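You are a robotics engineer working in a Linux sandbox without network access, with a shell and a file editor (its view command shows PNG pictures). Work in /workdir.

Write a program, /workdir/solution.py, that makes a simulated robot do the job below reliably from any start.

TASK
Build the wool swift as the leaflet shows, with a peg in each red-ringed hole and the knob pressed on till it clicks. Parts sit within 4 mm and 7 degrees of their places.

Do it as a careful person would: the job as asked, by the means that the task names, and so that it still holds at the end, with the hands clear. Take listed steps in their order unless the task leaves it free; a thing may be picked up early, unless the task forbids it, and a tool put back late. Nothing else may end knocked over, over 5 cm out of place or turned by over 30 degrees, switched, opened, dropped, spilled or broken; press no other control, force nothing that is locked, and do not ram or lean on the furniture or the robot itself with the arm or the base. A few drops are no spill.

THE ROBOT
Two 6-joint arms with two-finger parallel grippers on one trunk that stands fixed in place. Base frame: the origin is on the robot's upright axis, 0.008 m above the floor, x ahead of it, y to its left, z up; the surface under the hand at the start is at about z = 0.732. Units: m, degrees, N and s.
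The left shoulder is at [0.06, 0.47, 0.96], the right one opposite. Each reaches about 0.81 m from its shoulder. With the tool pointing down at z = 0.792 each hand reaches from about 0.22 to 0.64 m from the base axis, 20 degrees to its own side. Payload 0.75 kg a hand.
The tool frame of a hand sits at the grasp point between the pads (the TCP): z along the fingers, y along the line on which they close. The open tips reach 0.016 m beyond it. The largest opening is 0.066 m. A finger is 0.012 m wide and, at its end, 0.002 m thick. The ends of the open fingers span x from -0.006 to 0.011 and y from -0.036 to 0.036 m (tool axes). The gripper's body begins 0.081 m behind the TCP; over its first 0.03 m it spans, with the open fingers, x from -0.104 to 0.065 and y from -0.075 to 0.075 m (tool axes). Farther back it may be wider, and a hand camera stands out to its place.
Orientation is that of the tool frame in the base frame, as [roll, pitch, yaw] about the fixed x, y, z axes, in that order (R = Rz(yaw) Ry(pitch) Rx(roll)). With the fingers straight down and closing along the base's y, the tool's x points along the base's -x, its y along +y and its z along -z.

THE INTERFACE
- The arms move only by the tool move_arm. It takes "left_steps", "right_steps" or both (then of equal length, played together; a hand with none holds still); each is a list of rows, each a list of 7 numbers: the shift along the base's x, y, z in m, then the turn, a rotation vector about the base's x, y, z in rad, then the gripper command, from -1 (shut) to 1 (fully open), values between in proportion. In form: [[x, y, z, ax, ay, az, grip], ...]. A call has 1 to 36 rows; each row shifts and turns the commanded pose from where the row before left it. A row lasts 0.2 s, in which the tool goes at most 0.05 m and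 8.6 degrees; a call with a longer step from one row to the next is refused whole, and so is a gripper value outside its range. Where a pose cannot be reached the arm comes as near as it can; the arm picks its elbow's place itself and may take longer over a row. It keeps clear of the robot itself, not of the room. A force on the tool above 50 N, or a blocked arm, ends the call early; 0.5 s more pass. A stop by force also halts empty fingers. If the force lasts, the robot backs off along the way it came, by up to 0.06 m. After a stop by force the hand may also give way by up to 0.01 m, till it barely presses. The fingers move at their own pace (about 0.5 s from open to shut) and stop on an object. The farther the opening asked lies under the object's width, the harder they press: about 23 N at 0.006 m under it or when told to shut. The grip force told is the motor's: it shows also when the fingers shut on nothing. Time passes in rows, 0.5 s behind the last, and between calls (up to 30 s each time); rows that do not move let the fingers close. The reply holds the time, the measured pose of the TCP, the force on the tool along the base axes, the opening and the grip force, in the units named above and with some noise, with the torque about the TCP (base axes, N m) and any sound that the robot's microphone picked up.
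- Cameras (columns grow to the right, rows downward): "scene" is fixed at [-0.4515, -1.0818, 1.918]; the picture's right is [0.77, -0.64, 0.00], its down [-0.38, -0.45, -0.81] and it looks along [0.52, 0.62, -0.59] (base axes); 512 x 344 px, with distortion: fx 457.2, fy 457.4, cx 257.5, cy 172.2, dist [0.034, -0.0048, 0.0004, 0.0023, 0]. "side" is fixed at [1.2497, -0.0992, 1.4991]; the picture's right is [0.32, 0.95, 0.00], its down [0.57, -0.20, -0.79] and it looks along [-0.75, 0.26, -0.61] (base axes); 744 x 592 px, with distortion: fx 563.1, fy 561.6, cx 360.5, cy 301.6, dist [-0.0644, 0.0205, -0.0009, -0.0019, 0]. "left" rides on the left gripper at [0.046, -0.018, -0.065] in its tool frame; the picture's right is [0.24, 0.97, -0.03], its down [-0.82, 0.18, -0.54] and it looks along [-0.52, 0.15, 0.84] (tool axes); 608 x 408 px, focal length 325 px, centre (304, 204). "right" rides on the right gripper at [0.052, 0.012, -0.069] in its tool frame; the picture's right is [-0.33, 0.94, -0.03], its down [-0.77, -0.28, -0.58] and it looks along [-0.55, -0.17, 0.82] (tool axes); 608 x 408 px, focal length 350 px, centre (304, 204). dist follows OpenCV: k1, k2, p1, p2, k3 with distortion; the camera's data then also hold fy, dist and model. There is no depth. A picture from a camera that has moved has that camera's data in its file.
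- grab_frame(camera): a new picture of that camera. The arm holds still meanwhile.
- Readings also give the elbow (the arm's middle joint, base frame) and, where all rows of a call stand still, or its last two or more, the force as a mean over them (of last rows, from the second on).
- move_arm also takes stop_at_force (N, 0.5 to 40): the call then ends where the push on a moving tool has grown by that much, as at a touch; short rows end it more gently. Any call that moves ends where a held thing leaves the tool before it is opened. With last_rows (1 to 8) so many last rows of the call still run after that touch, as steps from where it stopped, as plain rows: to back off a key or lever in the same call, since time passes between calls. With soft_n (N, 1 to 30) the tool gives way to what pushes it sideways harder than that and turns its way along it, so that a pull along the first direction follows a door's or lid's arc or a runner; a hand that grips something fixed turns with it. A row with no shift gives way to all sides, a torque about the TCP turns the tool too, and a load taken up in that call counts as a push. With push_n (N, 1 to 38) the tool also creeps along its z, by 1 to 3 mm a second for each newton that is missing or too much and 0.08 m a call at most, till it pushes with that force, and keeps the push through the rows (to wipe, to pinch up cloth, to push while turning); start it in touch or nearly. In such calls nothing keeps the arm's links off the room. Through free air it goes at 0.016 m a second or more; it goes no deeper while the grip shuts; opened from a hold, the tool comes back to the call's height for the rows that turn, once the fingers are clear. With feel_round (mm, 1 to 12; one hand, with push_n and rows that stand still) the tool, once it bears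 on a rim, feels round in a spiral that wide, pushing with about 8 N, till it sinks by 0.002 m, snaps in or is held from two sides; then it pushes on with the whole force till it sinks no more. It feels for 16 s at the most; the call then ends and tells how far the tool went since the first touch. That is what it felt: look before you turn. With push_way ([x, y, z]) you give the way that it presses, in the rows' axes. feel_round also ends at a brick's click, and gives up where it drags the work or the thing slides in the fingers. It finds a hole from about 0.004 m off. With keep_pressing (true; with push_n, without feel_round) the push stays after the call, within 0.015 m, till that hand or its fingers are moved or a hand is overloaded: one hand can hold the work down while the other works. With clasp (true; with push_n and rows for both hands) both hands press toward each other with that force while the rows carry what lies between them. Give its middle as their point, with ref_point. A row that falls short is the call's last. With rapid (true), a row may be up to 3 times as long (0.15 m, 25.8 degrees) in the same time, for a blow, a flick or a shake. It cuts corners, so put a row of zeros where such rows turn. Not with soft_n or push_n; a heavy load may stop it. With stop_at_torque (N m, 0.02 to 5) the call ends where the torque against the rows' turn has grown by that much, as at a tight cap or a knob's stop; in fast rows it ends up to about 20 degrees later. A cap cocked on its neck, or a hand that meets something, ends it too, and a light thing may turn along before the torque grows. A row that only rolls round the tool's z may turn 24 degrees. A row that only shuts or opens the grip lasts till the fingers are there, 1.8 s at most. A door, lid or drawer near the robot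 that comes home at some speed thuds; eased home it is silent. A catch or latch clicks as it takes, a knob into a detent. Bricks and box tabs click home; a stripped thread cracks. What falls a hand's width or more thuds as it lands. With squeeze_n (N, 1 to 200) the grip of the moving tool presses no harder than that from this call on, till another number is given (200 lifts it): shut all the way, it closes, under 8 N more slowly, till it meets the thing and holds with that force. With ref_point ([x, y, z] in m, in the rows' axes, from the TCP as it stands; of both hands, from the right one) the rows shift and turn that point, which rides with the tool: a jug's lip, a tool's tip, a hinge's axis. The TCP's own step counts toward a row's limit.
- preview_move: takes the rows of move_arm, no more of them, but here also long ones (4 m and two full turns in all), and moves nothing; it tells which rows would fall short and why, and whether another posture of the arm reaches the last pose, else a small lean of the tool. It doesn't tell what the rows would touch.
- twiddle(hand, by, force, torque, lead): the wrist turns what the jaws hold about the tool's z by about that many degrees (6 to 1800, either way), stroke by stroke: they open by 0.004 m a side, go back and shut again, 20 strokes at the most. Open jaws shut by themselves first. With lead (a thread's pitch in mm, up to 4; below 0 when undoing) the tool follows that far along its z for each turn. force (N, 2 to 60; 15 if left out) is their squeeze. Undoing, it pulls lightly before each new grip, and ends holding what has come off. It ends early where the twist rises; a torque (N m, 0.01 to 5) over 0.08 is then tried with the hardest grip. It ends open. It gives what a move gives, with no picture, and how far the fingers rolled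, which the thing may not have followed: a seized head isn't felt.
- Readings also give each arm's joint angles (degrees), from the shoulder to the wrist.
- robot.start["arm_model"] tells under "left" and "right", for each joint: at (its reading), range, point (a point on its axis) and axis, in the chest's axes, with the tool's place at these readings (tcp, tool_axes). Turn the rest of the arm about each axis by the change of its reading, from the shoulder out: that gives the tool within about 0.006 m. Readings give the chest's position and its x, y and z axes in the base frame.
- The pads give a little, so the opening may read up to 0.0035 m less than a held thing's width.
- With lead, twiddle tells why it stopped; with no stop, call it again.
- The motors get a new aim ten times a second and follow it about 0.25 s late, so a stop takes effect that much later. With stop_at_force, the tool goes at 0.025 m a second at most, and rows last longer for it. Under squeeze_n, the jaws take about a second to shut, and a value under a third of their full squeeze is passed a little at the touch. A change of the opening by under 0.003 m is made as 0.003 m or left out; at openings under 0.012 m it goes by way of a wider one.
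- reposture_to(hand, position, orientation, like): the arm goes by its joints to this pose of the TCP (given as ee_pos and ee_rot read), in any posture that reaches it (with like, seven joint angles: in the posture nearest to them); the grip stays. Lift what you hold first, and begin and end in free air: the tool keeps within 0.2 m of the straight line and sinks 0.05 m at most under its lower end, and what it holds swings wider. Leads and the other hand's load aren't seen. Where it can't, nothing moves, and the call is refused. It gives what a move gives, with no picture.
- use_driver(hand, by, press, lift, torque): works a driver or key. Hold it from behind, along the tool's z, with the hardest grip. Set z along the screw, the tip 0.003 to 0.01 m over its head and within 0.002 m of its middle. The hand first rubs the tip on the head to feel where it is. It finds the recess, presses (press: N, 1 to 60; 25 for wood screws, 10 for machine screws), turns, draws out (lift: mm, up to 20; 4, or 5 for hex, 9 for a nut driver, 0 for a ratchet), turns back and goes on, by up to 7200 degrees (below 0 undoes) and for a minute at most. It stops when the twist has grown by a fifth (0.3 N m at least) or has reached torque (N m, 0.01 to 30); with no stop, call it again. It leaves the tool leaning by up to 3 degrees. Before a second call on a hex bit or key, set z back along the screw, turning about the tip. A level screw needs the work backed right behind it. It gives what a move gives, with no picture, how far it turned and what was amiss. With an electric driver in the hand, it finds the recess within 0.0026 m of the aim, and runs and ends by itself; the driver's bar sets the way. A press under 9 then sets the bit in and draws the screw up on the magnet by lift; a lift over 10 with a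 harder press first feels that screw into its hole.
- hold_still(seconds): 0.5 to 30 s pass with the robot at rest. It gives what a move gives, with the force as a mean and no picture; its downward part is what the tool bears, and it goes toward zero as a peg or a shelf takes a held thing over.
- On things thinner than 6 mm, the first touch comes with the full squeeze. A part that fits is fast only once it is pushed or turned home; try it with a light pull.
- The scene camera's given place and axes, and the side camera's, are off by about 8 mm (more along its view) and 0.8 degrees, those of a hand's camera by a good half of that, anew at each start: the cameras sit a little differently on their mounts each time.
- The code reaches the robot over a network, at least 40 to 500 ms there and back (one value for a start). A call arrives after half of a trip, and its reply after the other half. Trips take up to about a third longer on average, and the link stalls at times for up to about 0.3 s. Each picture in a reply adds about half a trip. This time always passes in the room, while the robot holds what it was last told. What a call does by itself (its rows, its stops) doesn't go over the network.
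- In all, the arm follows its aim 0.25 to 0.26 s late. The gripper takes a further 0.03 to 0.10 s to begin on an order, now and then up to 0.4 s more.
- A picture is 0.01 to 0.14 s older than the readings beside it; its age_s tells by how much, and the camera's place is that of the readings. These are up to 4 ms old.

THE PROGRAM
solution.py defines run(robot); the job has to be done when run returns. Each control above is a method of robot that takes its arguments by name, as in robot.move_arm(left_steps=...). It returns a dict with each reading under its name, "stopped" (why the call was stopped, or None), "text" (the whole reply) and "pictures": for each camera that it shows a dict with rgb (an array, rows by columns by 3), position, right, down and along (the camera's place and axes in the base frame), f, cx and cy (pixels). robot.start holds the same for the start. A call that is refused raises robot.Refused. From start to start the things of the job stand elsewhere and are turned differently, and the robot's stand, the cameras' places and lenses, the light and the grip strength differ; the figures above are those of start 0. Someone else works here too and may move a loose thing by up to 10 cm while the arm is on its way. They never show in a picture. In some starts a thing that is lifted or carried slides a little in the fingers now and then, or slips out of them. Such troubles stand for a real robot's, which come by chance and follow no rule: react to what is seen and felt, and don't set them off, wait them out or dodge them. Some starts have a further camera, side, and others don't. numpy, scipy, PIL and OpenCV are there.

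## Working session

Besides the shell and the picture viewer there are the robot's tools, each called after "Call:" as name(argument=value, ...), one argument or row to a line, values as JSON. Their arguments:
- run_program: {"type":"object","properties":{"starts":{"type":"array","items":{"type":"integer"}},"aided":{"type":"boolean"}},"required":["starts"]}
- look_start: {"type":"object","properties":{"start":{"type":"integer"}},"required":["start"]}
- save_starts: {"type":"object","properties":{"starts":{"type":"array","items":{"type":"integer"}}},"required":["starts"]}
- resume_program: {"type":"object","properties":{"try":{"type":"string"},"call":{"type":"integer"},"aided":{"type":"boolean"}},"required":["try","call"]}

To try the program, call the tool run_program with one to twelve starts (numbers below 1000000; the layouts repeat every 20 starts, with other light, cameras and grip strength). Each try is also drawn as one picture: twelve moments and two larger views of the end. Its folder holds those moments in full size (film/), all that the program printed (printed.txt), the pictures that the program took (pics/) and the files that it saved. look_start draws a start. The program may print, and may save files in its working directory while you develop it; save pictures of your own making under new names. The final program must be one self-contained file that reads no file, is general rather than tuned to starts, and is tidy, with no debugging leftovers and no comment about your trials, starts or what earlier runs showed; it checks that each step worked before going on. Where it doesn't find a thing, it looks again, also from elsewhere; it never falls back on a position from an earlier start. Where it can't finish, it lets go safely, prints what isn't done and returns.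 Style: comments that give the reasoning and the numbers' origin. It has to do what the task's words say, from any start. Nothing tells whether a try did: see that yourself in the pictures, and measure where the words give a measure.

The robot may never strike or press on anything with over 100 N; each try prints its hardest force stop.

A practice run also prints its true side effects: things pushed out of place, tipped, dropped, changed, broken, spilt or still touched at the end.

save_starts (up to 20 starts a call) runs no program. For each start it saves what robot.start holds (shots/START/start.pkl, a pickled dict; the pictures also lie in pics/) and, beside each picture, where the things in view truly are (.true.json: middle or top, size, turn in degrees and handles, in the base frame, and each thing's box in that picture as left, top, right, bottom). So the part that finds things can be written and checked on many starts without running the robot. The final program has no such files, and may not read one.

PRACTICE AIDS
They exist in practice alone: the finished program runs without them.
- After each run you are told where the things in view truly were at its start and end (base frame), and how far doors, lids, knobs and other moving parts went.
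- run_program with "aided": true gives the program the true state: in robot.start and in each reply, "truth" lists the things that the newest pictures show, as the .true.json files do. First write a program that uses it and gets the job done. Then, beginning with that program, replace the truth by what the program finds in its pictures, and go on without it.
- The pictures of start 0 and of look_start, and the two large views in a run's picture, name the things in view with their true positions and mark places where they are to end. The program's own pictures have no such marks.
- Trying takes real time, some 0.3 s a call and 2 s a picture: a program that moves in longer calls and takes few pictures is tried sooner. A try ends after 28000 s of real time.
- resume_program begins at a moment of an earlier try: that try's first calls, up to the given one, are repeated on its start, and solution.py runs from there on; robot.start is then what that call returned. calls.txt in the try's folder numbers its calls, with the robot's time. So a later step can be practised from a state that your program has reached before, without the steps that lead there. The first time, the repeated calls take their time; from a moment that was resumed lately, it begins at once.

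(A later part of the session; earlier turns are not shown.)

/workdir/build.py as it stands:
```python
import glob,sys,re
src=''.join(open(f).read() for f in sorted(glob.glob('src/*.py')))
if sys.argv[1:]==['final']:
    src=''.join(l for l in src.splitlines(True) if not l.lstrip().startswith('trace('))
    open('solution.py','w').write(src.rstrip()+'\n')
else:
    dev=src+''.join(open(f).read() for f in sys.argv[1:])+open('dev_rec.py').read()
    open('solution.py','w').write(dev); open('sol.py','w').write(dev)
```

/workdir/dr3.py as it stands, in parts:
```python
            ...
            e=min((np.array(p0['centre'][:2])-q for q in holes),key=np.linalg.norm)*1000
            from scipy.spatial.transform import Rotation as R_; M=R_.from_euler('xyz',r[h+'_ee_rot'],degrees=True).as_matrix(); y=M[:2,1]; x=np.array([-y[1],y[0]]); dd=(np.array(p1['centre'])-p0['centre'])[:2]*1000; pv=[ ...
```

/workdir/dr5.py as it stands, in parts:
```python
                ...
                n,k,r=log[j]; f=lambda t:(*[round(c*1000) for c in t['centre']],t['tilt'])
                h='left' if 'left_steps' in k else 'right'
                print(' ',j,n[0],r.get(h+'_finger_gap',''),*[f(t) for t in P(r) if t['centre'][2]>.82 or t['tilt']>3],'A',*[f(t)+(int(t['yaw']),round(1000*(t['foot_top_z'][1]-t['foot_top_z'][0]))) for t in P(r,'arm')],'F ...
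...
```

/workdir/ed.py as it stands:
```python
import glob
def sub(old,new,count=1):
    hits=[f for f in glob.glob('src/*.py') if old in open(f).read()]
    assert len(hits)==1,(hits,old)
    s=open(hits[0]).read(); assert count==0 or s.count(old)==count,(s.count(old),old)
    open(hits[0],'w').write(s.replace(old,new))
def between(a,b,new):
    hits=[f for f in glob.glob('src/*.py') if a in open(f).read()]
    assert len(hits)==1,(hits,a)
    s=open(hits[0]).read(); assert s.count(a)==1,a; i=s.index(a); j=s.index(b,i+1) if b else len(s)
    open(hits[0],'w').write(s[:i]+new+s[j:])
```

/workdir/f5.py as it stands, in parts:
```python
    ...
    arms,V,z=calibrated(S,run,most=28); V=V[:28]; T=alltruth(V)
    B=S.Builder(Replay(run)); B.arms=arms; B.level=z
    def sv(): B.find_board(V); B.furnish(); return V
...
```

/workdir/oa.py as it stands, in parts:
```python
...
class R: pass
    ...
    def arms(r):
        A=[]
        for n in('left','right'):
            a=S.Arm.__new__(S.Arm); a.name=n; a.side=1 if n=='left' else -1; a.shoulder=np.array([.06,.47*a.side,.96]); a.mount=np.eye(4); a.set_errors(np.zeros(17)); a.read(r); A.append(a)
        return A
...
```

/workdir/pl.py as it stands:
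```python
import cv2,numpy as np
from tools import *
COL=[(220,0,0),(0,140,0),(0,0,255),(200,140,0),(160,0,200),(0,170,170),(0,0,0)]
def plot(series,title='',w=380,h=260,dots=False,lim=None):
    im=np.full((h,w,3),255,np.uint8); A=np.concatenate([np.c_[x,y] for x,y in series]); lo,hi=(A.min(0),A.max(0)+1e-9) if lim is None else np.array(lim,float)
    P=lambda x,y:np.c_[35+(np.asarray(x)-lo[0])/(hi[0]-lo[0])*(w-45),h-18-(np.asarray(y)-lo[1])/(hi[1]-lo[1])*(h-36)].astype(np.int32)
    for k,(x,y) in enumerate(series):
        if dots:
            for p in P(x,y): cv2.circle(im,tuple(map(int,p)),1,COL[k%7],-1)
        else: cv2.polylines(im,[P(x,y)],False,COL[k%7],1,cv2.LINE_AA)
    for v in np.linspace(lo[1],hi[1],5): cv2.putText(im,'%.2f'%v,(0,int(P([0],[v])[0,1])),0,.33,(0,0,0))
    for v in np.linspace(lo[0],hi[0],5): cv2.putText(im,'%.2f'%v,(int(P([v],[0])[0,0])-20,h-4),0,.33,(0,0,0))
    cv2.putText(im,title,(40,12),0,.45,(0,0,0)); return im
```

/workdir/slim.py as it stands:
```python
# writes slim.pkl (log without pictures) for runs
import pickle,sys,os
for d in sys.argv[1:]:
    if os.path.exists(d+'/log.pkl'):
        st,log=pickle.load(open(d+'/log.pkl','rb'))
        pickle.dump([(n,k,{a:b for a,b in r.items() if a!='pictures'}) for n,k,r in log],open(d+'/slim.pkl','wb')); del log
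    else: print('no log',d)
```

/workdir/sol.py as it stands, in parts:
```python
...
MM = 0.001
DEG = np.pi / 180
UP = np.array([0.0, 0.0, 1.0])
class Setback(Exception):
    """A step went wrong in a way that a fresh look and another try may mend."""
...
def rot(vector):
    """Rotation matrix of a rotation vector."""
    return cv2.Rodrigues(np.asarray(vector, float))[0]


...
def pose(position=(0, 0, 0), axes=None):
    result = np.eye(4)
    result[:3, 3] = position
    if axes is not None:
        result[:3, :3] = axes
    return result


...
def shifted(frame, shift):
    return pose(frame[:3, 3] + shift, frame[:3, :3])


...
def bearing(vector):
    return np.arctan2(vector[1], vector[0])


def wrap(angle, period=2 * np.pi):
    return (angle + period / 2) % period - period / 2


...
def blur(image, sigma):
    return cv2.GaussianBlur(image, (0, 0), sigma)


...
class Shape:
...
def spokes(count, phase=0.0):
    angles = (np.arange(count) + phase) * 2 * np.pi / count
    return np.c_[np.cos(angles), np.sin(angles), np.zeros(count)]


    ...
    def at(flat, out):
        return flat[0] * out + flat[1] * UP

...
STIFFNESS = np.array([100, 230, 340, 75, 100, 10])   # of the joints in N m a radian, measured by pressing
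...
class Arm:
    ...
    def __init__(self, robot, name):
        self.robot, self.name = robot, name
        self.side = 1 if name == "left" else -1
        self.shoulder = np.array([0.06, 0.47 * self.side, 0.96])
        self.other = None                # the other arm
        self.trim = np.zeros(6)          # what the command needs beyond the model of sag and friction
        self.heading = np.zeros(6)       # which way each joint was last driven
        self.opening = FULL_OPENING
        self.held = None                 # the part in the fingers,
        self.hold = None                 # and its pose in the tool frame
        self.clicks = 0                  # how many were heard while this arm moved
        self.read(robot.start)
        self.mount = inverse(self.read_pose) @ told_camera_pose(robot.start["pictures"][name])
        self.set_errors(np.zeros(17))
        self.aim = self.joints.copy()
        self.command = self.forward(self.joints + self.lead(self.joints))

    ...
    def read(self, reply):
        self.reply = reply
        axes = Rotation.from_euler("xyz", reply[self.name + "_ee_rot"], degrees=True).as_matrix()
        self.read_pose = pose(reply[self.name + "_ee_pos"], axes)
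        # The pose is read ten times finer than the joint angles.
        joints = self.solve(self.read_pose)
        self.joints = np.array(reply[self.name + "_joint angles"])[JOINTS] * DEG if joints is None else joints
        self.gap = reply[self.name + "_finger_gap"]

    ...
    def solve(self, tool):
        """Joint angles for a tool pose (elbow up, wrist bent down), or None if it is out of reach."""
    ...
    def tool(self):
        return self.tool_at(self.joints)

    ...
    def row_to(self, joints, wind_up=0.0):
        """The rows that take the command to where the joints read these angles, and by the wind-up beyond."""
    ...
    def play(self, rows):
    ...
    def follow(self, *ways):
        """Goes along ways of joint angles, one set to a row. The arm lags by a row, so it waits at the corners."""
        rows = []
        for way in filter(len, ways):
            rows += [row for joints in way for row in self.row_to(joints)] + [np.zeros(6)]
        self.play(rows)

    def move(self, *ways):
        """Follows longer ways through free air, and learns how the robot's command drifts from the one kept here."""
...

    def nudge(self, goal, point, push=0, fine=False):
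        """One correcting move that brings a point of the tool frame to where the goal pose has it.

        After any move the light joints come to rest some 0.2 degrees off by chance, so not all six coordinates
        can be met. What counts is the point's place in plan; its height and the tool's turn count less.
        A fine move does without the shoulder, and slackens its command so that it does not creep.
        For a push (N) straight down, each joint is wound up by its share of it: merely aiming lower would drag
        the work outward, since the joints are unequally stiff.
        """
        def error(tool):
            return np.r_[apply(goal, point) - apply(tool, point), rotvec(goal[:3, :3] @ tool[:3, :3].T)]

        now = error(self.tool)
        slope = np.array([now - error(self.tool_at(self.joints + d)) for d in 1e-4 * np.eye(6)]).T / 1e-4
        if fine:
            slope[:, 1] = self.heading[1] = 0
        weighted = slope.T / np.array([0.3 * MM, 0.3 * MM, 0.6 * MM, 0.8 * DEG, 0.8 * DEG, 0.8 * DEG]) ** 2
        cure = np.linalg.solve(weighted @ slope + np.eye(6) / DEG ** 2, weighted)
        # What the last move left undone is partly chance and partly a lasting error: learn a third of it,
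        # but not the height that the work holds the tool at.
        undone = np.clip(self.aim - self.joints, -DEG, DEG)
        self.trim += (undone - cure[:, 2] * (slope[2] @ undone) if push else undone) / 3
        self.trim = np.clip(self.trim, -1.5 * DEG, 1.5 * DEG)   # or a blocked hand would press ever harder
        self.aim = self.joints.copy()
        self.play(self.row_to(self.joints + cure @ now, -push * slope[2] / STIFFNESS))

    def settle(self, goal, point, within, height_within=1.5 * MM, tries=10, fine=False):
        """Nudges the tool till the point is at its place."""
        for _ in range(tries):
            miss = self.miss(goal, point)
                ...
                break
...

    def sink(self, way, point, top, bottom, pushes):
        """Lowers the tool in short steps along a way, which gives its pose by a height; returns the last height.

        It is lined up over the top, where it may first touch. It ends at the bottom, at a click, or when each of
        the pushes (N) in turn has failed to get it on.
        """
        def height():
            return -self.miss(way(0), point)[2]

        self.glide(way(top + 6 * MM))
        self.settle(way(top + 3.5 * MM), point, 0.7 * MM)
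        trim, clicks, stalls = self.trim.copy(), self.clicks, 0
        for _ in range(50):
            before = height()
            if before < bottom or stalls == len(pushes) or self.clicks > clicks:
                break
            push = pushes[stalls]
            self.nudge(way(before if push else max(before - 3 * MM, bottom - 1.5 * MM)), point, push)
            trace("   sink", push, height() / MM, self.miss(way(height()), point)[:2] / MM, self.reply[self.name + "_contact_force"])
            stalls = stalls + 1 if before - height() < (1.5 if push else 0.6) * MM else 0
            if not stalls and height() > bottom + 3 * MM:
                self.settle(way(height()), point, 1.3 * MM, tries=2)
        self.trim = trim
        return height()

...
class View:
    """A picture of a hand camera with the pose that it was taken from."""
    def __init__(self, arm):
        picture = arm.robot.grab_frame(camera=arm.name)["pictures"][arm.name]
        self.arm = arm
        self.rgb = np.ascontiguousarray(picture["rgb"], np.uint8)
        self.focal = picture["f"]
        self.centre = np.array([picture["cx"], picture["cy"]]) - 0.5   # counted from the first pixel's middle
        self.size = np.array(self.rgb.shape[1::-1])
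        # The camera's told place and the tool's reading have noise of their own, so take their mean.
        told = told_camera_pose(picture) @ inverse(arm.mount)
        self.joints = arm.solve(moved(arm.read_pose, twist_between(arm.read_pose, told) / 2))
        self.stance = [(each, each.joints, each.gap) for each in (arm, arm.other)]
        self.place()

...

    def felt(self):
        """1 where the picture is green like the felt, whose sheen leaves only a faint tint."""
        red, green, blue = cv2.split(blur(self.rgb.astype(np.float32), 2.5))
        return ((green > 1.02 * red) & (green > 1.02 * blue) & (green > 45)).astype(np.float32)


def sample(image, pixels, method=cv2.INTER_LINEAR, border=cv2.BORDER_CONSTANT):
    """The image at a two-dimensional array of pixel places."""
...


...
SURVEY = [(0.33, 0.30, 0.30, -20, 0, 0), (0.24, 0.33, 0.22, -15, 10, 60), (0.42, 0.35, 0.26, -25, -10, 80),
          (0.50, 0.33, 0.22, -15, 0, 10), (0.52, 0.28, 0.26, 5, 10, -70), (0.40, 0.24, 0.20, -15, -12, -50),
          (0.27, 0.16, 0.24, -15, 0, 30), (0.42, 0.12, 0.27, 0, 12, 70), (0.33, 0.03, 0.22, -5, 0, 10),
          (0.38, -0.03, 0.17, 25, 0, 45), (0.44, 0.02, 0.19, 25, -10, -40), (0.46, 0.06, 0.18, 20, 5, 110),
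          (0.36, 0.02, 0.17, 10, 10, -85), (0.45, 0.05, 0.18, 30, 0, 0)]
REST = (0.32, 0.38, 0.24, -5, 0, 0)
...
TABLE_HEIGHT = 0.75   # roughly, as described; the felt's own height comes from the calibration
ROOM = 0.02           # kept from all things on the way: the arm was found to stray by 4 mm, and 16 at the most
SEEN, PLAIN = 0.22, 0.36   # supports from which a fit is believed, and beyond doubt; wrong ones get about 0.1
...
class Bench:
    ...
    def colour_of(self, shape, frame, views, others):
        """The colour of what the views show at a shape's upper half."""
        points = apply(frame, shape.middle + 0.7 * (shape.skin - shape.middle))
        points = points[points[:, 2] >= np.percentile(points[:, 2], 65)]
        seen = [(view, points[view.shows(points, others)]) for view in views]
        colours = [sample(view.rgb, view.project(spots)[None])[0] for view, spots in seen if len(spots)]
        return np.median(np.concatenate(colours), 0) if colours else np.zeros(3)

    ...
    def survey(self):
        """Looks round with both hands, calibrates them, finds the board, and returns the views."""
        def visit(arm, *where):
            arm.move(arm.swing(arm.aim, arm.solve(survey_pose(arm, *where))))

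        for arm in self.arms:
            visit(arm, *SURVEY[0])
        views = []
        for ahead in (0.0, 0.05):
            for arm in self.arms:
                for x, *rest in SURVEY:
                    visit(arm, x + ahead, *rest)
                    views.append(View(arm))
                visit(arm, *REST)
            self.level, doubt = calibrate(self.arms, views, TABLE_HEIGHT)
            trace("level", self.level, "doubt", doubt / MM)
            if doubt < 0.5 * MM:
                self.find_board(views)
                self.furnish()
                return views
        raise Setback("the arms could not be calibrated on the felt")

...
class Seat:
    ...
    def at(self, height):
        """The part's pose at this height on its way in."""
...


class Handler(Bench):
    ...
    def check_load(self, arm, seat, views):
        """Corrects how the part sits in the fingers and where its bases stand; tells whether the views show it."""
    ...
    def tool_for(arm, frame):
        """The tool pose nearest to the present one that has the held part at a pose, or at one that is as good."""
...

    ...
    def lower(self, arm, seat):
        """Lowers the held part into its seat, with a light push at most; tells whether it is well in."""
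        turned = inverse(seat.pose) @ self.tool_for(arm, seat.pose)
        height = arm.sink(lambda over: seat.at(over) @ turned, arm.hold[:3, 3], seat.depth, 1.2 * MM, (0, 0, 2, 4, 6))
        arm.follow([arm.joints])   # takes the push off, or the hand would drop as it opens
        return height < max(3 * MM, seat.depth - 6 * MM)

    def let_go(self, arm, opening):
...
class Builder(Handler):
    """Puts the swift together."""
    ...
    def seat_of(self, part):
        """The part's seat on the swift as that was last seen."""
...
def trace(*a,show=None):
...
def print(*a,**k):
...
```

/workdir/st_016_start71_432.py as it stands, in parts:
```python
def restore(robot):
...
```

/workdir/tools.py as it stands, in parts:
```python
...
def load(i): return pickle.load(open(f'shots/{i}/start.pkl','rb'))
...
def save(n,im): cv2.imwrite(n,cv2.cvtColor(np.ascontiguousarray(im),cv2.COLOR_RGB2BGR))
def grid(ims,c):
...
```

```bash
cd /workdir && export OMP_NUM_THREADS=1 && python - <<'E'
from ed import *
sub('''    def felt(self):
        """1 where the picture is green like the felt, whose sheen leaves only a faint tint."""
        red, green, blue = cv2.split(blur(self.rgb.astype(np.float32), 2.5))
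''','''    def finger_tint(self):
        fingers = self.rgb[cv2.dilate(self.unscreened, np.ones((41, 41))) == 0] + 0.5
        return np.median(fingers / fingers[:, 1:2], 0)

    @property
    def colours(self):
        """The picture without its camera's colour cast, which fades towards white."""
        return (self.rgb * self.arm.cast ** ((self.rgb / 255) ** 2 - 1)).astype(np.float32)

    def felt(self):
        """1 where the picture is green like the felt, whose sheen leaves only a faint tint."""
        red, green, blue = cv2.split(blur(self.colours, 2.5))
''')
sub('''        return (self.rgb * self.arm.cast ** ((self.rgb / 255) ** 2 - 1)).astype(np.float32)
''','''        values = np.arange(256.0).reshape(-1, 1, 1)
        return cv2.LUT(self.rgb, np.float32(values * self.arm.cast ** ((values / 255) ** 2 - 1)))
''')
sub("        self.clicks = 0                  # how many were heard while this arm moved\n","        self.clicks = 0                  # how many were heard while this arm moved\n        self.cast = np.ones(3)           # by how much its camera overdoes red, green and blue\n")
sub("colours = [sample(view.rgb, view","colours = [sample(view.colours, view")
sub("                visit(arm, *REST)\n","                visit(arm, *REST)\n                arm.cast = np.median([view.finger_tint() for view in views[-len(SURVEY):]], 0) / FINGER_TINT\n")
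sub("ROOM = 0.02 ","FINGER_TINT = (1.06, 1, 0.85)   # the grey fingers in the room's warm light, as a camera without a cast shows them\nROOM = 0.02 ")
s=open('f5.py').read()
s=s.replace("    B=S.Builder(","    for a in arms: a.cast=np.median([v.finger_tint() for v in V if v.arm is a],0)/S.FINGER_TINT\n    B=S.Builder(")
open('f5.py','w').write(s)
E
python build.py; (python f5.py 016_start79 013_start41 013_start42 013_start43 013_start44 013_start46 013_start47 > o1 &  python f5.py 013_start48 013_start49 013_start50 013_start51 013_start56 013_start58 016_start70 >o2; wait); cat o1 o2
```

```text
Still running in the background as job /tmp/bash_jobs.1000/3f4d67c3a8ed (pid 14332).
```

```bash
cd /workdir && for s in 60 63 65 68 69 70 71 73 76; do echo "== $s"; n=$(grep -m1 "grip peg" runs/016_start$s/trace.txt | awk -F'[][]' '{print $2}'); grep -e SETBACK -e DROPPED -e stopover -e snap runs/016_start$s/trace.txt | awk -F'[][]' -v n=${n:-161} '$2<n' | cut -c1-110; done;  grep -v -e candidate -e "move miss" runs/016_start68/trace.txt | grep -m1 -B12 DROPPED | cut -c1-170; grep -v -e candidate -e "move miss" runs/016_start73/trace.txt | grep -m1 -B12 DROPPED | cut -c1-170
```

```text
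== 60
[187] SETBACK the bush has moved
[392] REPLY move_arm None ['heard: snap']
== 63
[364] REPLY move_arm None ['heard: snap']
== 65
[62] stopover foot [0.358 0.089 0.754] [0. 0. 1.] 1.338
[88] SETBACK the left arm did not get there: stopped in row 29 (left hand): the force on the tool passed its l
[116] SETBACK the fingers do not get round the foot
[494] REPLY move_arm None ['heard: snap', 'stops so far: 1, the hardest at 50 N']
== 68
[216] SETBACK the light arm has moved
[289] SETBACK the left arm did not get there: stopped in row 11 (left hand): the held thing left the tool; the
[290] DROPPED dark arm
[334] SETBACK the dark arm is nowhere to be seen
[356] stopover dark arm [0.458 0.291 0.754] [0. 0. 1.] 3.515
[403] SETBACK the dark arm or its seat cannot be made out
[450] SETBACK the right arm did not get there: stopped in row 8 (right hand): the held thing left the tool; th
[451] DROPPED light arm
[575] REPLY move_arm None ['heard: snap']
== 69
[62] stopover foot [ 0.428 -0.006  0.747] [0. 0. 1.] 2.98
[214] SETBACK the right arm has no free way
[433] REPLY move_arm None ['heard: snap']
== 70
[135] SETBACK the cross foot is not seen in its seat
[160] SETBACK the left arm did not get there: out of reach
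== 71
[357] REPLY move_arm None ['heard: snap']
== 73
[69] SETBACK the foot has moved
[328] SETBACK the left arm did not get there: stopped in row 7 (left hand): the held thing left the tool; the 
[329] DROPPED dark arm
[423] REPLY move_arm None ['heard: snap']
== 76
[346] REPLY move_arm None ['heard: snap']
[279] seated? dark arm [ 55.5 249.8 -40.1] tilt 0.698 turn 11.438
[279] plan dark arm cost 1.786
[279] grip dark arm left at [-31.   0.  14.] lean 20.0 play 18.0 take [ 34.7  37.6  93.9 -22.7  33.8  51.9]
[282] refit dark arm support 0.569 moved [ 0.067 -0.099 -0.089] tilt 0.635 doubt 0.487 #57
[282] refit dark arm support 0.639 moved [-0.103  0.033  0.111] tilt 0.559 doubt 0.111 #58
[286] refit dark arm support 0.488 moved [ 0.219  0.027 -0.018] tilt 0.528 doubt 0.402 #59
[286] refit dark arm support 0.626 moved [-0.234 -0.058  0.064] tilt 0.336 doubt 0.106 #60
[286] take miss [ 1.017 -0.313 -0.985]
[287] gap 29.7 29.903
[288] put [ 59.6  50.   60.6 -18.8  56.9  56.8]
[289] REPLY move_arm stopped in row 11 (left hand): the held thing left the tool; the commanded pose is now the measured one ['stopped in row 11 (left hand): the held thi
[289] SETBACK the left arm did not get there: stopped in row 11 (left hand): the held thing left the tool; the commanded pose is now the measured one
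[290] DROPPED dark arm
[318] refit dark arm support 0.641 moved [-0.2 -0.2  1.3] tilt 0.134 doubt 0.207 #59
[318] seated? dark arm [265.3 463.1 -39.5] tilt 0.134 turn 38.229
[318] plan dark arm cost 1.069
[318] grip dark arm left at [31.  0. 14.] lean -10.0 play 26.0 take [ -7.9  51.   66.8  -4.5  73.6 -25.5]
[321] refit dark arm support 0.595 moved [-0.52   0.005 -0.059] tilt 0.066 doubt 0.421 #60
[321] refit dark arm support 0.629 moved [ 0.325 -0.016  0.088] tilt 0.141 doubt 0.152 #61
[326] refit dark arm support 0.478 moved [ 0.539 -0.385 -0.318] tilt 0.051 doubt 0.388 #62
[326] refit dark arm support 0.609 moved [-0.588  0.356  0.301] tilt 0.148 doubt 0.132 #63
[326] take miss [-0.6  0.3 -1.4]
[327] gap 29.6 29.903
[328] REPLY move_arm stopped in row 7 (left hand): the held thing left the tool; the commanded pose is now the measured one ['stopped in row 7 (left hand): the held thing
[328] SETBACK the left arm did not get there: stopped in row 7 (left hand): the held thing left the tool; the commanded pose is now the measured one
[329] DROPPED dark arm
```

```bash
cd /workdir && cat o1 o2; free -m | head -2; cat > tr.py <<'E'
# tr.py run lo hi [names] [x]: readings and truth by call (x: truth only)
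import pickle,numpy as np,sys,os
run,lo,hi=sys.argv[1],int(sys.argv[2]),int(sys.argv[3]); names=sys.argv[4].split(',') if len(sys.argv)>4 else ['peg']; moves=len(sys.argv)<6
if not os.path.exists(f'runs/{run}/slim.pkl'): os.system(f'python slim.py runs/{run}')
log=pickle.load(open(f'runs/{run}/slim.pkl','rb')); last=None
for i in range(lo,min(hi,len(log))):
    n,k,r=log[i]
    t=[(x['name'][-3:],*[round(c*1000) for c in x['centre']],x.get('tilt'),int(x.get('yaw',0))) for x in r.get('truth') or [] if any(m in x['name'] for m in names)]
    s=' '.join(str(x).replace(' ','').replace("'",'') for x in t if x not in (last or [])); last=t
    if n=='grab_frame' or not moves:
        if s: print(i,n[0],s)
    else:
        h='left' if 'left_steps' in k else 'right'; q=np.array(k[h+'_steps'])
        print(i,h[0],len(q),*(q[:,:3].sum(0)*1000).round(1),'g',round(q[-1,6],1),'->',*(np.array(r[h+'_ee_pos'])*1000).round(1),'F',*np.round(r[h+'_contact_force']).astype(int),'gap',r[h+'_finger_gap'],r[h+'_finger_force'],r.get('heard') or '',s)
E
python tr.py 016_start68 285 290 arm; python tr.py 016_start68 445 452 arm;  python tr.py 016_start73 325 329 arm; python tr.py 016_start70 112 136 foot
```

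```text
016_start79 | weak spindle ['0.293'] | weak knob ['0.358'] | scale -0.2% | t 119
013_start41 | scale -0.3% | t 80
013_start42 | weak spindle ['0.256'] | scale -0.1% | t 83
013_start43 | weak spindle ['0.324'] | scale -0.2% | t 78
013_start44 | weak spindle ['0.337'] | scale -0.4% | t 78
013_start46 | scale -0.1% | t 78
013_start47 | scale -0.2% | t 70
013_start48 | weak spindle ['0.305'] | scale -0.1% | t 75
013_start49 | scale -0.3% | t 83
013_start50 | scale -0.0% | t 82
013_start51 | weak spindle ['0.34'] | scale -0.2% | t 68
013_start56 | weak spindle ['0.333'] | WRONG knob [ 0.499 -0.545  0.755] 10 ['0.407'] true [0.492, -0.54, 0.755] 0 | scale -0.0% | t 126
013_start58 | WRONG knob [ 0.477 -0.47   0.755] 2 ['0.39'] true [0.482, -0.463, 0.751] 180 | scale -0.2% | t 76
016_start70 | weak spindle ['0.325'] | scale -0.0% | t 101
               total        used        free      shared  buff/cache   available
Mem:            3984         363        3056          13         803        3621
285 g (arm,440,-18,804,0,-100) (arm,536,219,764,0,-178)
286 l 4 0.0 0.0 0.0 g -1.0 -> 505.1 214.5 776.6 F -7 4 3 gap 0.0297 25.3  (arm,537,219,764,0,-178)
287 l 7 3.6 -2.8 51.3 g -1.0 -> 503.8 216.7 805.6 F 1 1 -8 gap 0.0297 25.9  (arm,536,221,793,1,-178)
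288 l 14 -105.0 -228.6 37.8 g -1.0 -> 410.2 -15.1 881.1 F 1 0 0 gap 0.0 20.2  (arm,442,-14,808,14,-96) (arm,492,59,803,19,170)
289 l 4 0.0 0.0 0.0 g -1.0 -> 410.2 -15.1 881.1 F 0 -1 0 gap 0.0 20.4  
445 g (arm,442,-18,804,0,-81) (arm,460,291,764,0,-150)
446 r 1 0.2 0.8 0.2 g 0.7 -> 445.7 -46.2 817.1 F -7 -7 2 gap 0.0556 0.0  
447 r 4 0.0 0.0 0.0 g -1.0 -> 445.5 -46.2 816.9 F -8 -9 2 gap 0.0297 26.3  
448 r 7 2.8 3.4 57.4 g -1.0 -> 442.9 -45.3 845.3 F 0 -1 -7 gap 0.0297 25.8  (arm,440,-18,832,1,-81)
449 r 8 -13.9 -4.8 -8.3 g -1.0 -> 435.3 -45.5 868.3 F 7 7 3 gap 0.0 20.5  (arm,440,-19,805,3,-99)
450 r 4 0.0 0.0 0.0 g -1.0 -> 435.3 -45.5 868.3 F 7 7 2 gap 0.0 20.5  (arm,440,-18,804,0,-99)
451 r 6 2.8 3.4 72.2 g -1.0 -> 438.0 -43.1 922.6 F 1 -1 -6 gap 0.0 19.6  
325 g (arm,426,40,795,0,-70) (arm,516,565,755,0,162)
326 l 4 0.0 0.0 0.0 g -1.0 -> 549.9 552.8 767.6 F 1 0 3 gap 0.0296 32.7  
327 l 7 4.5 0.2 49.6 g -1.0 -> 547.7 552.9 793.5 F 3 1 1 gap 0.0 24.9  (arm,512,564,755,0,158)
328 l 4 0.0 0.0 0.0 g -1.0 -> 547.7 552.9 793.5 F 4 0 0 gap 0.0 25.5  
112 g (oot,399,63,759,0,70) (oot,398,62,799,0,-20)
113 l 2 1.5 1.7 -10.2 g -1.0 -> 442.5 53.8 799.8 F 0 -2 3 gap 0.0325 28.1  (oot,398,64,788,0,-20)
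114 l 1 1.6 0.5 -2.4 g -1.0 -> 442.6 56.0 794.1 F -7 7 2 gap 0.0325 27.8  (oot,398,65,783,1,-20)
115 l 1 2.1 -2.3 6.9 g -1.0 -> 443.1 55.2 794.1 F -2 2 0 gap 0.0325 28.1  (oot,399,65,783,0,-20)
116 l 1 2.2 -2.3 11.4 g -1.0 -> 444.2 55.0 794.9 F -2 5 -4 gap 0.0325 28.0  (oot,400,65,784,1,-20)
117 l 1 -3.1 3.0 -19.9 g -1.0 -> 444.8 54.6 794.7 F -8 10 1 gap 0.0325 28.0  (oot,400,64,783,0,-20)
118 l 1 -0.7 0.2 -1.6 g -1.0 -> 445.1 54.5 794.2 F -1 2 3 gap 0.0325 28.2  (oot,401,64,783,0,-20)
119 l 1 -1.0 0.4 3.6 g -1.0 -> 443.6 56.6 791.5 F 5 -4 2 gap 0.0325 27.7  (oot,399,66,780,1,-20)
120 l 1 0.4 -1.7 -2.3 g -1.0 -> 443.8 55.6 791.7 F -3 3 2 gap 0.0325 28.0  (oot,399,66,780,0,-20)
121 l 1 0.0 -0.3 -2.9 g -1.0 -> 444.0 55.1 790.5 F -3 4 1 gap 0.0325 27.7  (oot,399,65,779,0,-20)
122 l 1 -0.0 -0.1 -1.9 g -1.0 -> 443.4 55.7 786.6 F -8 11 3 gap 0.0325 28.2  (oot,398,63,759,0,71) (oot,399,66,775,1,-20)
123 l 1 0.2 -0.4 -3.5 g -1.0 -> 443.6 55.5 783.2 F -9 11 3 gap 0.0325 28.4  (oot,399,65,772,1,-20)
124 l 1 0.2 -0.3 -3.2 g -1.0 -> 444.1 54.9 781.1 F -10 10 3 gap 0.0325 27.6  (oot,399,65,770,1,-20)
125 l 1 -0.0 -0.1 -2.5 g -1.0 -> 444.4 54.5 781.2 F -9 11 6 gap 0.0325 28.3  (oot,399,63,759,0,71) (oot,400,64,770,0,-20)
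126 l 1 -0.2 0.2 -1.1 g -1.0 -> 444.5 54.3 781.1 F -9 11 8 gap 0.0325 28.0  
127 l 1 -0.7 0.7 3.1 g -1.0 -> 444.5 54.3 781.0 F 6 -4 8 gap 0.0325 28.1  (oot,399,62,759,0,71)
128 l 1 -0.7 0.7 0.1 g -1.0 -> 444.5 54.4 781.0 F 4 -4 8 gap 0.0325 27.9  
129 l 1 -0.6 0.6 -0.6 g -1.0 -> 444.6 54.4 781.0 F 3 -3 6 gap 0.0325 27.7  
130 l 2 3.8 -1.5 7.0 g -1.0 -> 444.6 54.4 781.0 F 7 -9 6 gap 0.0325 28.4  
131 l 4 0.0 0.0 0.0 g 0.8 -> 444.8 54.1 781.0 F 3 -3 0 gap 0.0597 0.1  (oot,400,64,764,18,-19)
132 l 5 -6.3 1.3 56.6 g 0.8 -> 440.1 57.1 821.6 F 9 -10 -5 gap 0.0597 0.1  
135 l 5 3.6 1.4 49.4 g 0.8 -> 441.3 59.1 867.0 F 1 -1 -6 gap 0.0597 0.0  
```

```bash
cd /workdir; grep -v -e candidate -e "move miss" runs/016_start70/trace.txt | awk -F'[][]' '($2>108 && $2<136)||/calibration 5|level/' | cut -c1-150; python show.py 016_start70 $(grep -m1 "hold cross" runs/016_start70/trace.txt | sed 's/.*#//') $(( $(grep -m1 "hold cross" runs/016_start70/trace.txt | sed 's/.*#//') + 1))
```

```text
[58] calibration 5 126 45 2143 [0.238 0.482]
[58] level 0.747 doubt 0.188
[109] put [49.2 52.2 63.5 -6.  58.3 31.9]
[113] hold cross foot (0, 0, 0) support 0.485 state [ 0.397 -0.325  0.744  0.265  0.216  0.274  0.   ] doubt 0.269 #12
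[113] refit foot support 0.352 moved [ 0.844  1.017 -0.26 ] tilt 0.186 doubt 0.985 #13
[118]    sink 0 24.51 [-0.941  0.058] [-8.0, 9.5, 1.1]
[119]    sink 0 23.947 [-1.2  0.2] [-1.3, 1.8, 3.3]
[120]    sink 2 21.494 [ 0.4 -2. ] [4.6, -4.5, 1.7]
[122]    sink 0 20.33 [-0.098 -0.368] [-3.3, 3.7, 1.2]
[123]    sink 0 16.609 [ 0.592 -1.075] [-8.4, 10.7, 2.6]
[124]    sink 0 13.278 [ 0.421 -0.904] [-9.1, 10.8, 3.1]
[125]    sink 0 11.126 [-0.107 -0.272] [-9.7, 9.9, 3.4]
[126]    sink 0 11.107 [-0.462  0.184] [-8.9, 11.3, 6.1]
[127]    sink 0 11.006 [-0.59  0.31] [-9.2, 10.6, 7.7]
[128]    sink 2 10.906 [-0.59  0.31] [5.5, -3.8, 7.9]
[129]    sink 4 10.843 [-0.589  0.3  ] [3.8, -4.0, 7.7]
[130]    sink 6 10.843 [-0.663  0.375] [3.2, -3.1, 6.3]
[135] refit foot support 0.353 moved [-0.069 -0.767 -0.196] tilt 0.272 doubt 0.409 #14
[135] refit cross foot support 0.12 moved [ 1.  -1.7  2. ] tilt 7.919 doubt 0.361 #15
[135] SETBACK the cross foot is not seen in its seat
```

View /workdir/v/a.png

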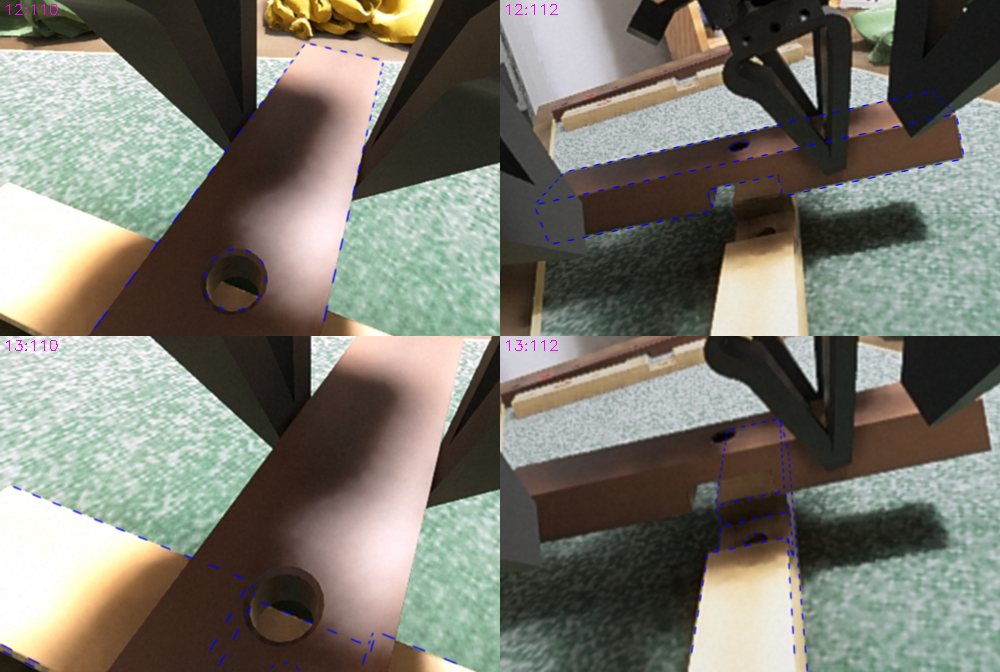

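```bash
cd /workdir && export OMP_NUM_THREADS=1 && python - <<'E'
from ed import *
sub("        return height < max(3 * MM, seat.depth - 6 * MM)\n","        return height < max(3 * MM, seat.depth / 5)\n")
sub("    def nudge(self, goal, point, push=0, fine=False):","    def nudge(self, goal, point, push=0, fine=False, detours=()):")
sub('''        self.play(self.row_to(self.joints + cure @ now, -push * slope[2] / STIFFNESS))
''','''        rows = []
        for count, detour in enumerate([*detours, np.zeros(3)], 1):
            step = cure @ now * count / (len(detours) + 1) + cure[:, :3] @ detour
            rows += self.row_to(self.joints + step, -push * slope[2] / STIFFNESS)
        self.play(rows)
''')
E
cat > exp9.py <<'E'


def run(robot):
    B=restore(robot); arm=B.carrier; peg=arm.held; bar=B.seat_of(peg).bases[0]
    def look(): return B.check_load(arm,B.seat_of(peg),[View(arm),View(arm.other)])
    def ptrue():
        T=arm.reply.get('truth') or []; A=[t for t in T if 'arm' in t['name']]
        if any(t['tilt']>9 for t in T if 'peg' in t['name']): trace('BOOM',out); raise Setback()
        a=min(A,key=lambda t:abs(wrap(t['yaw']*DEG-bearing(bar.pose[:3,0]),np.pi))); return (a['foot_top_z'][1]-a['foot_top_z'][0]-bar.height)*113/335*1e3
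    look(); look()
    for trial in range(12):
        r=(0,1,2)[trial%3]*MM; out=[]
        seat=B.seat_of(peg); arm.settle(B.tool_for(arm,seat.at(seat.depth+4*MM)),arm.hold[:3,3],MM,2*MM,8,fine=True); look()
        seat=B.seat_of(peg); top=seat.at(seat.depth); arm.settle(B.tool_for(arm,shifted(top,MM*UP)),arm.hold[:3,3],.8*MM,1.5*MM,8,fine=True); p0=ptrue()
        for k in range(10):
            h=(arm.tool@arm.hold)[2,3]-top[2,3]
            arm.nudge(B.tool_for(arm,shifted(top,(h-1.2*MM)*UP)),arm.hold[:3,3],fine=True,detours=r*spokes(5) if r else ())
            o=((arm.tool@arm.hold)[:3,3]-top[:3,3])/MM; s='%.1f,%.1f,%.1f p%.1f'%(*o,ptrue()-p0)
            if o[2]<-2.5:
                look(); p=(seat.pose[2,3]-B.seat_of(peg).pose[2,3])/MM; s+=' v%.1f'%p
            out.append(s)
            if o[2]<-2.5 and (p>1 or o[2]+p<-4): break
        trace('X',r/MM,round(p0,1),' | '.join(out))
        arm.nudge(shifted(arm.tool,6*MM*UP),arm.hold[:3,3],fine=True); ptrue()
E
python build.py st_016_start71_432.py exp9.py
```

```text
(no output)
```

Call:
resume_program(
  try="016_start71",
  call=432,
  aided=true,
)

```text
start 71: the program ran to its end; ended at 948 s after 266 calls; force stops 0; side effects: swift peg1 is still touched; picture: runs/018_start71/film.png
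truly, at the start (base frame, m): swift foot middle [0.484, 0.023, 0.763], turned -112.0 degrees; cross foot middle [0.378, 0.357, 0.763], turned -177.0 degrees; steel spindle middle [0.325, -0.114, 0.783], turned 49.0 degrees; nylon bush middle [0.543, -0.06, 0.759], turned -49.0 degrees; swift arm middle [0.378, 0.412, 0.761], turned 179.0 degrees; swift arm middle [0.346, 0.579, 0.758], turned 50.0 degrees; skein peg middle [0.437, -0.13, 0.803], turned -86.0 degrees; skein peg middle [0.511, -0.125, 0.803], turned 23.0 degrees; skein peg middle [0.441, -0.195, 0.803], turned -71.0 degrees; skein peg middle [0.515, -0.19, 0.803], turned 155.0 degrees; red knob middle [0.29, -0.039, 0.763], turned 24.0 degrees; green work board middle [0.379, 0.126, 0.757], turned -86.0 degrees; yellow long-sleeved top middle [0.686, -0.031, 0.771], its own corners (two of the hem, then the upper outer ends) [[0.657, -0.114, 0.744], [0.606, 0.025, 0.746], [0.675, 0.064, 0.753], [0.706, -0.027, 0.746]], the middle of its top edge [0.724, -0.001, 0.766], 17% lying open; folded blue top middle [0.719, -0.315, 0.78]; folded blue top middle [0.725, -0.321, 0.755]
truly, at the end (base frame, m): swift foot middle [0.398, 0.059, 0.763], turned -119.0 degrees; cross foot middle [0.398, 0.059, 0.763], turned 150.0 degrees; nylon bush middle [0.397, 0.059, 0.781], turned 59.0 degrees; swift arm middle [0.398, 0.059, 0.798], turned 98.0 degrees; swift arm middle [0.398, 0.059, 0.798], turned 6.0 degrees; skein peg middle [0.501, 0.07, 0.852], turned -117.0 degrees; skein peg middle [0.511, -0.125, 0.803], turned 23.0 degrees; skein peg middle [0.384, 0.163, 0.845], turned -93.0 degrees; skein peg middle [0.515, -0.19, 0.803], turned 155.0 degrees; red knob middle [0.398, 0.059, 0.821], turned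 74.0 degrees; green work board middle [0.379, 0.126, 0.757], turned -86.0 degrees; yellow long-sleeved top middle [0.686, -0.031, 0.771], its own corners (two of the hem, then the upper outer ends) [[0.657, -0.114, 0.744], [0.606, 0.025, 0.746], [0.675, 0.064, 0.753], [0.706, -0.027, 0.746]], the middle of its top edge [0.724, -0.001, 0.766], 17% lying open; green shorts middle [0.673, 0.265, 0.774], its own corners (two of the hem, then the upper outer ends) [[0.724, 0.229, 0.743], [0.697, 0.337, 0.744], [0.719, 0.355, 0.768], [0.767, 0.229, 0.747]], the middle of its top edge [0.676, 0.351, 0.788], 20% lying open
```

```bash
cd /workdir && grep -e " X " -e BOOM -e Error -e real runs/018_start71/trace.txt
```

```text
[29] X 0.0 0.9 0.6,-0.6,-1.1 p0.0 | 0.8,-0.8,-1.1 p0.0 | 0.8,-0.7,-1.1 p0.0 | -0.3,0.1,-1.9 p0.0 | -0.4,0.1,-1.9 p0.0 | -0.4,0.1,-1.9 p0.0 | -0.2,0.3,-1.8 p0.0 | -0.2,0.3,-1.8 p0.0 | -0.2,0.3,-1.8 p0.0 | -0.2,0.4,-1.8 p0.0
[47] X 1.0 0.9 0.5,-1.2,0.8 p0.0 | 0.5,-0.6,0.1 p0.0 | 0.3,-0.2,0.2 p0.0 | -0.1,0.7,-0.3 p0.0 | -0.9,0.3,-2.3 p1.0 | -0.2,-2.5,-8.9 p9.1 v4.2
[65] X 2.0 0.9 -0.7,0.4,3.1 p0.0 | -0.2,-0.4,3.4 p0.0 | 0.9,1.8,6.3 p0.0 | 0.3,0.0,5.8 p0.0 | -0.1,0.1,5.4 p0.0 | 1.2,0.5,4.3 p0.0 | -0.4,-0.5,4.0 p0.0 | 0.3,1.2,4.8 p0.0 | 1.0,0.1,4.4 p0.0 | -0.5,0.4,3.7 p0.0
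[83] X 0.0 0.9 0.1,-1.1,-0.6 p0.0 | 0.1,0.2,0.3 p0.0 | 0.1,0.4,0.4 p0.0 | 0.1,0.4,0.4 p0.0 | 0.1,0.4,0.4 p0.0 | -0.4,0.6,0.3 p0.0 | -0.3,0.7,0.3 p0.0 | -0.0,0.4,-1.2 p0.0 | 0.2,0.1,-1.4 p0.0 | 0.2,0.1,-1.4 p0.0
[97] X 1.0 0.9 0.1,1.0,1.0 p0.0 | -0.2,-1.3,-2.9 p0.0 v0.5 | -0.3,-1.7,-5.1 p0.0 v0.6
[122] X 2.0 0.9 -0.2,1.6,-0.4 p0.0 | -0.8,2.0,1.7 p0.0 | -0.2,0.2,1.7 p0.0 | 0.6,0.7,2.1 p0.0 | -1.3,-0.3,-0.7 p0.0 | -0.5,-1.0,-3.4 p0.0 v0.1 | 0.5,0.3,-4.9 p-0.3 v0.2
[146] X 0.0 0.9 -0.4,0.4,-1.2 p0.0 | -0.4,0.6,-1.5 p0.0 | -0.4,1.0,-1.5 p0.0 | 0.3,0.6,-1.3 p0.0 | 0.3,0.6,-1.3 p0.0 | -0.2,-0.0,-1.9 p0.0 | 0.1,-0.5,-1.9 p0.0 | 0.5,-0.2,-2.7 p0.7 v0.9 | 0.5,-0.2,-2.7 p0.7 v0.8 | 0.6,-0.3,-2.6 p0.3 v0.5
[166] X 1.0 0.9 -0.6,-0.1,-3.0 p0.0 v-0.0 | -0.9,0.4,-4.1 p0.0 v0.1
[182] X 2.0 0.5 -1.4,-0.8,-0.4 p0.0 | 0.9,2.0,2.4 p0.0 | -1.0,-0.8,0.4 p0.0 | -1.5,1.0,0.1 p0.0 | -0.4,-0.6,0.1 p0.0 | 1.6,0.8,1.6 p0.0 | 0.3,0.5,-0.2 p0.0 | -1.2,-1.1,-1.3 p0.3 | -0.1,1.8,0.4 p0.3 | 0.4,1.6,-0.4 p0.3
[215] X 0.0 0.9 -0.2,-0.1,0.4 p0.0 | -0.2,-0.0,0.5 p0.0 | 0.1,0.3,0.7 p0.0 | 0.9,-0.2,0.7 p0.0 | 1.5,0.3,0.8 p0.0 | 1.5,0.3,0.8 p0.0 | 0.5,0.5,-0.1 p0.0 | -0.5,-0.4,-3.7 p0.0 v0.1 | 0.1,0.0,-3.2 p-0.3 v0.2 | -0.3,-0.7,-5.1 p0.0 v0.1
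[232] X 1.0 -0.2 0.6,0.6,3.5 p0.0 | 0.4,1.3,5.1 p0.0 | 0.4,1.4,5.1 p0.0 | -0.5,2.6,5.6 p0.0 | -0.8,0.8,4.7 p0.0 | -0.4,-0.2,2.8 p0.0 | 0.4,-0.2,2.9 p0.0 | 0.7,-0.4,2.9 p0.0 | 0.3,-0.7,1.3 p0.0 | 0.3,-0.7,1.3 p0.0
[265] X 2.0 -0.2 -0.5,-0.8,-2.1 p0.0 | -1.0,-0.1,-3.2 p0.0 v0.1 | -0.5,0.3,-2.3 p0.0 | 0.6,0.5,-3.8 p0.0 v0.1 | 0.6,0.1,-3.2 p0.7 v0.9 | 1.0,-0.4,-3.9 p0.7 v0.9 | 1.1,-1.3,-4.3 p0.7 v0.9 | 0.5,-0.6,-6.2 p1.0 v1.0
[266] real time 498.276 cpu 7.282
```

```bash
cd /workdir && export OMP_NUM_THREADS=1
cat > jp.py <<'E'
# jp.py run hand lo hi [state file]: reckoned command minus reading by joint
import sol as S, numpy as np, pickle, sys, os
from pl import *
run,h,lo,hi=sys.argv[1],sys.argv[2],int(sys.argv[3]),int(sys.argv[4])
st,log=pickle.load(open(f'runs/{run}/log.pkl','rb'))
class R: start=st
B=S.restore(R); a=B.arms[h=='right']; C=a.command.copy(); Q=[]
for i,(n,k,r) in enumerate(log):
    if h+'_steps' in k:
        for row in k[h+'_steps']: C=S.pose(C[:3,3]+row[:3],S.rot(row[3:6])@C[:3,:3])
        a.read(r)
        if lo<=i<hi: Q.append(np.r_[i,a.solve(C)/S.DEG,a.joints/S.DEG,(a.tool@a.hold)[2,3]*1e3])
Q=np.array(Q); n=Q[:,0]
ims=[plot([(n,Q[:,1+j]),(n,Q[:,7+j])],f'joint {j} red cmd, green read',w=760,h=270) for j in range(5)]+[plot([(n,Q[:,-1])],'tip z',w=760,h=270)]
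save('v/a.png',grid(ims,2))
E
python jp.py 018_start71 right 0 135
```

```text
(no output)
```

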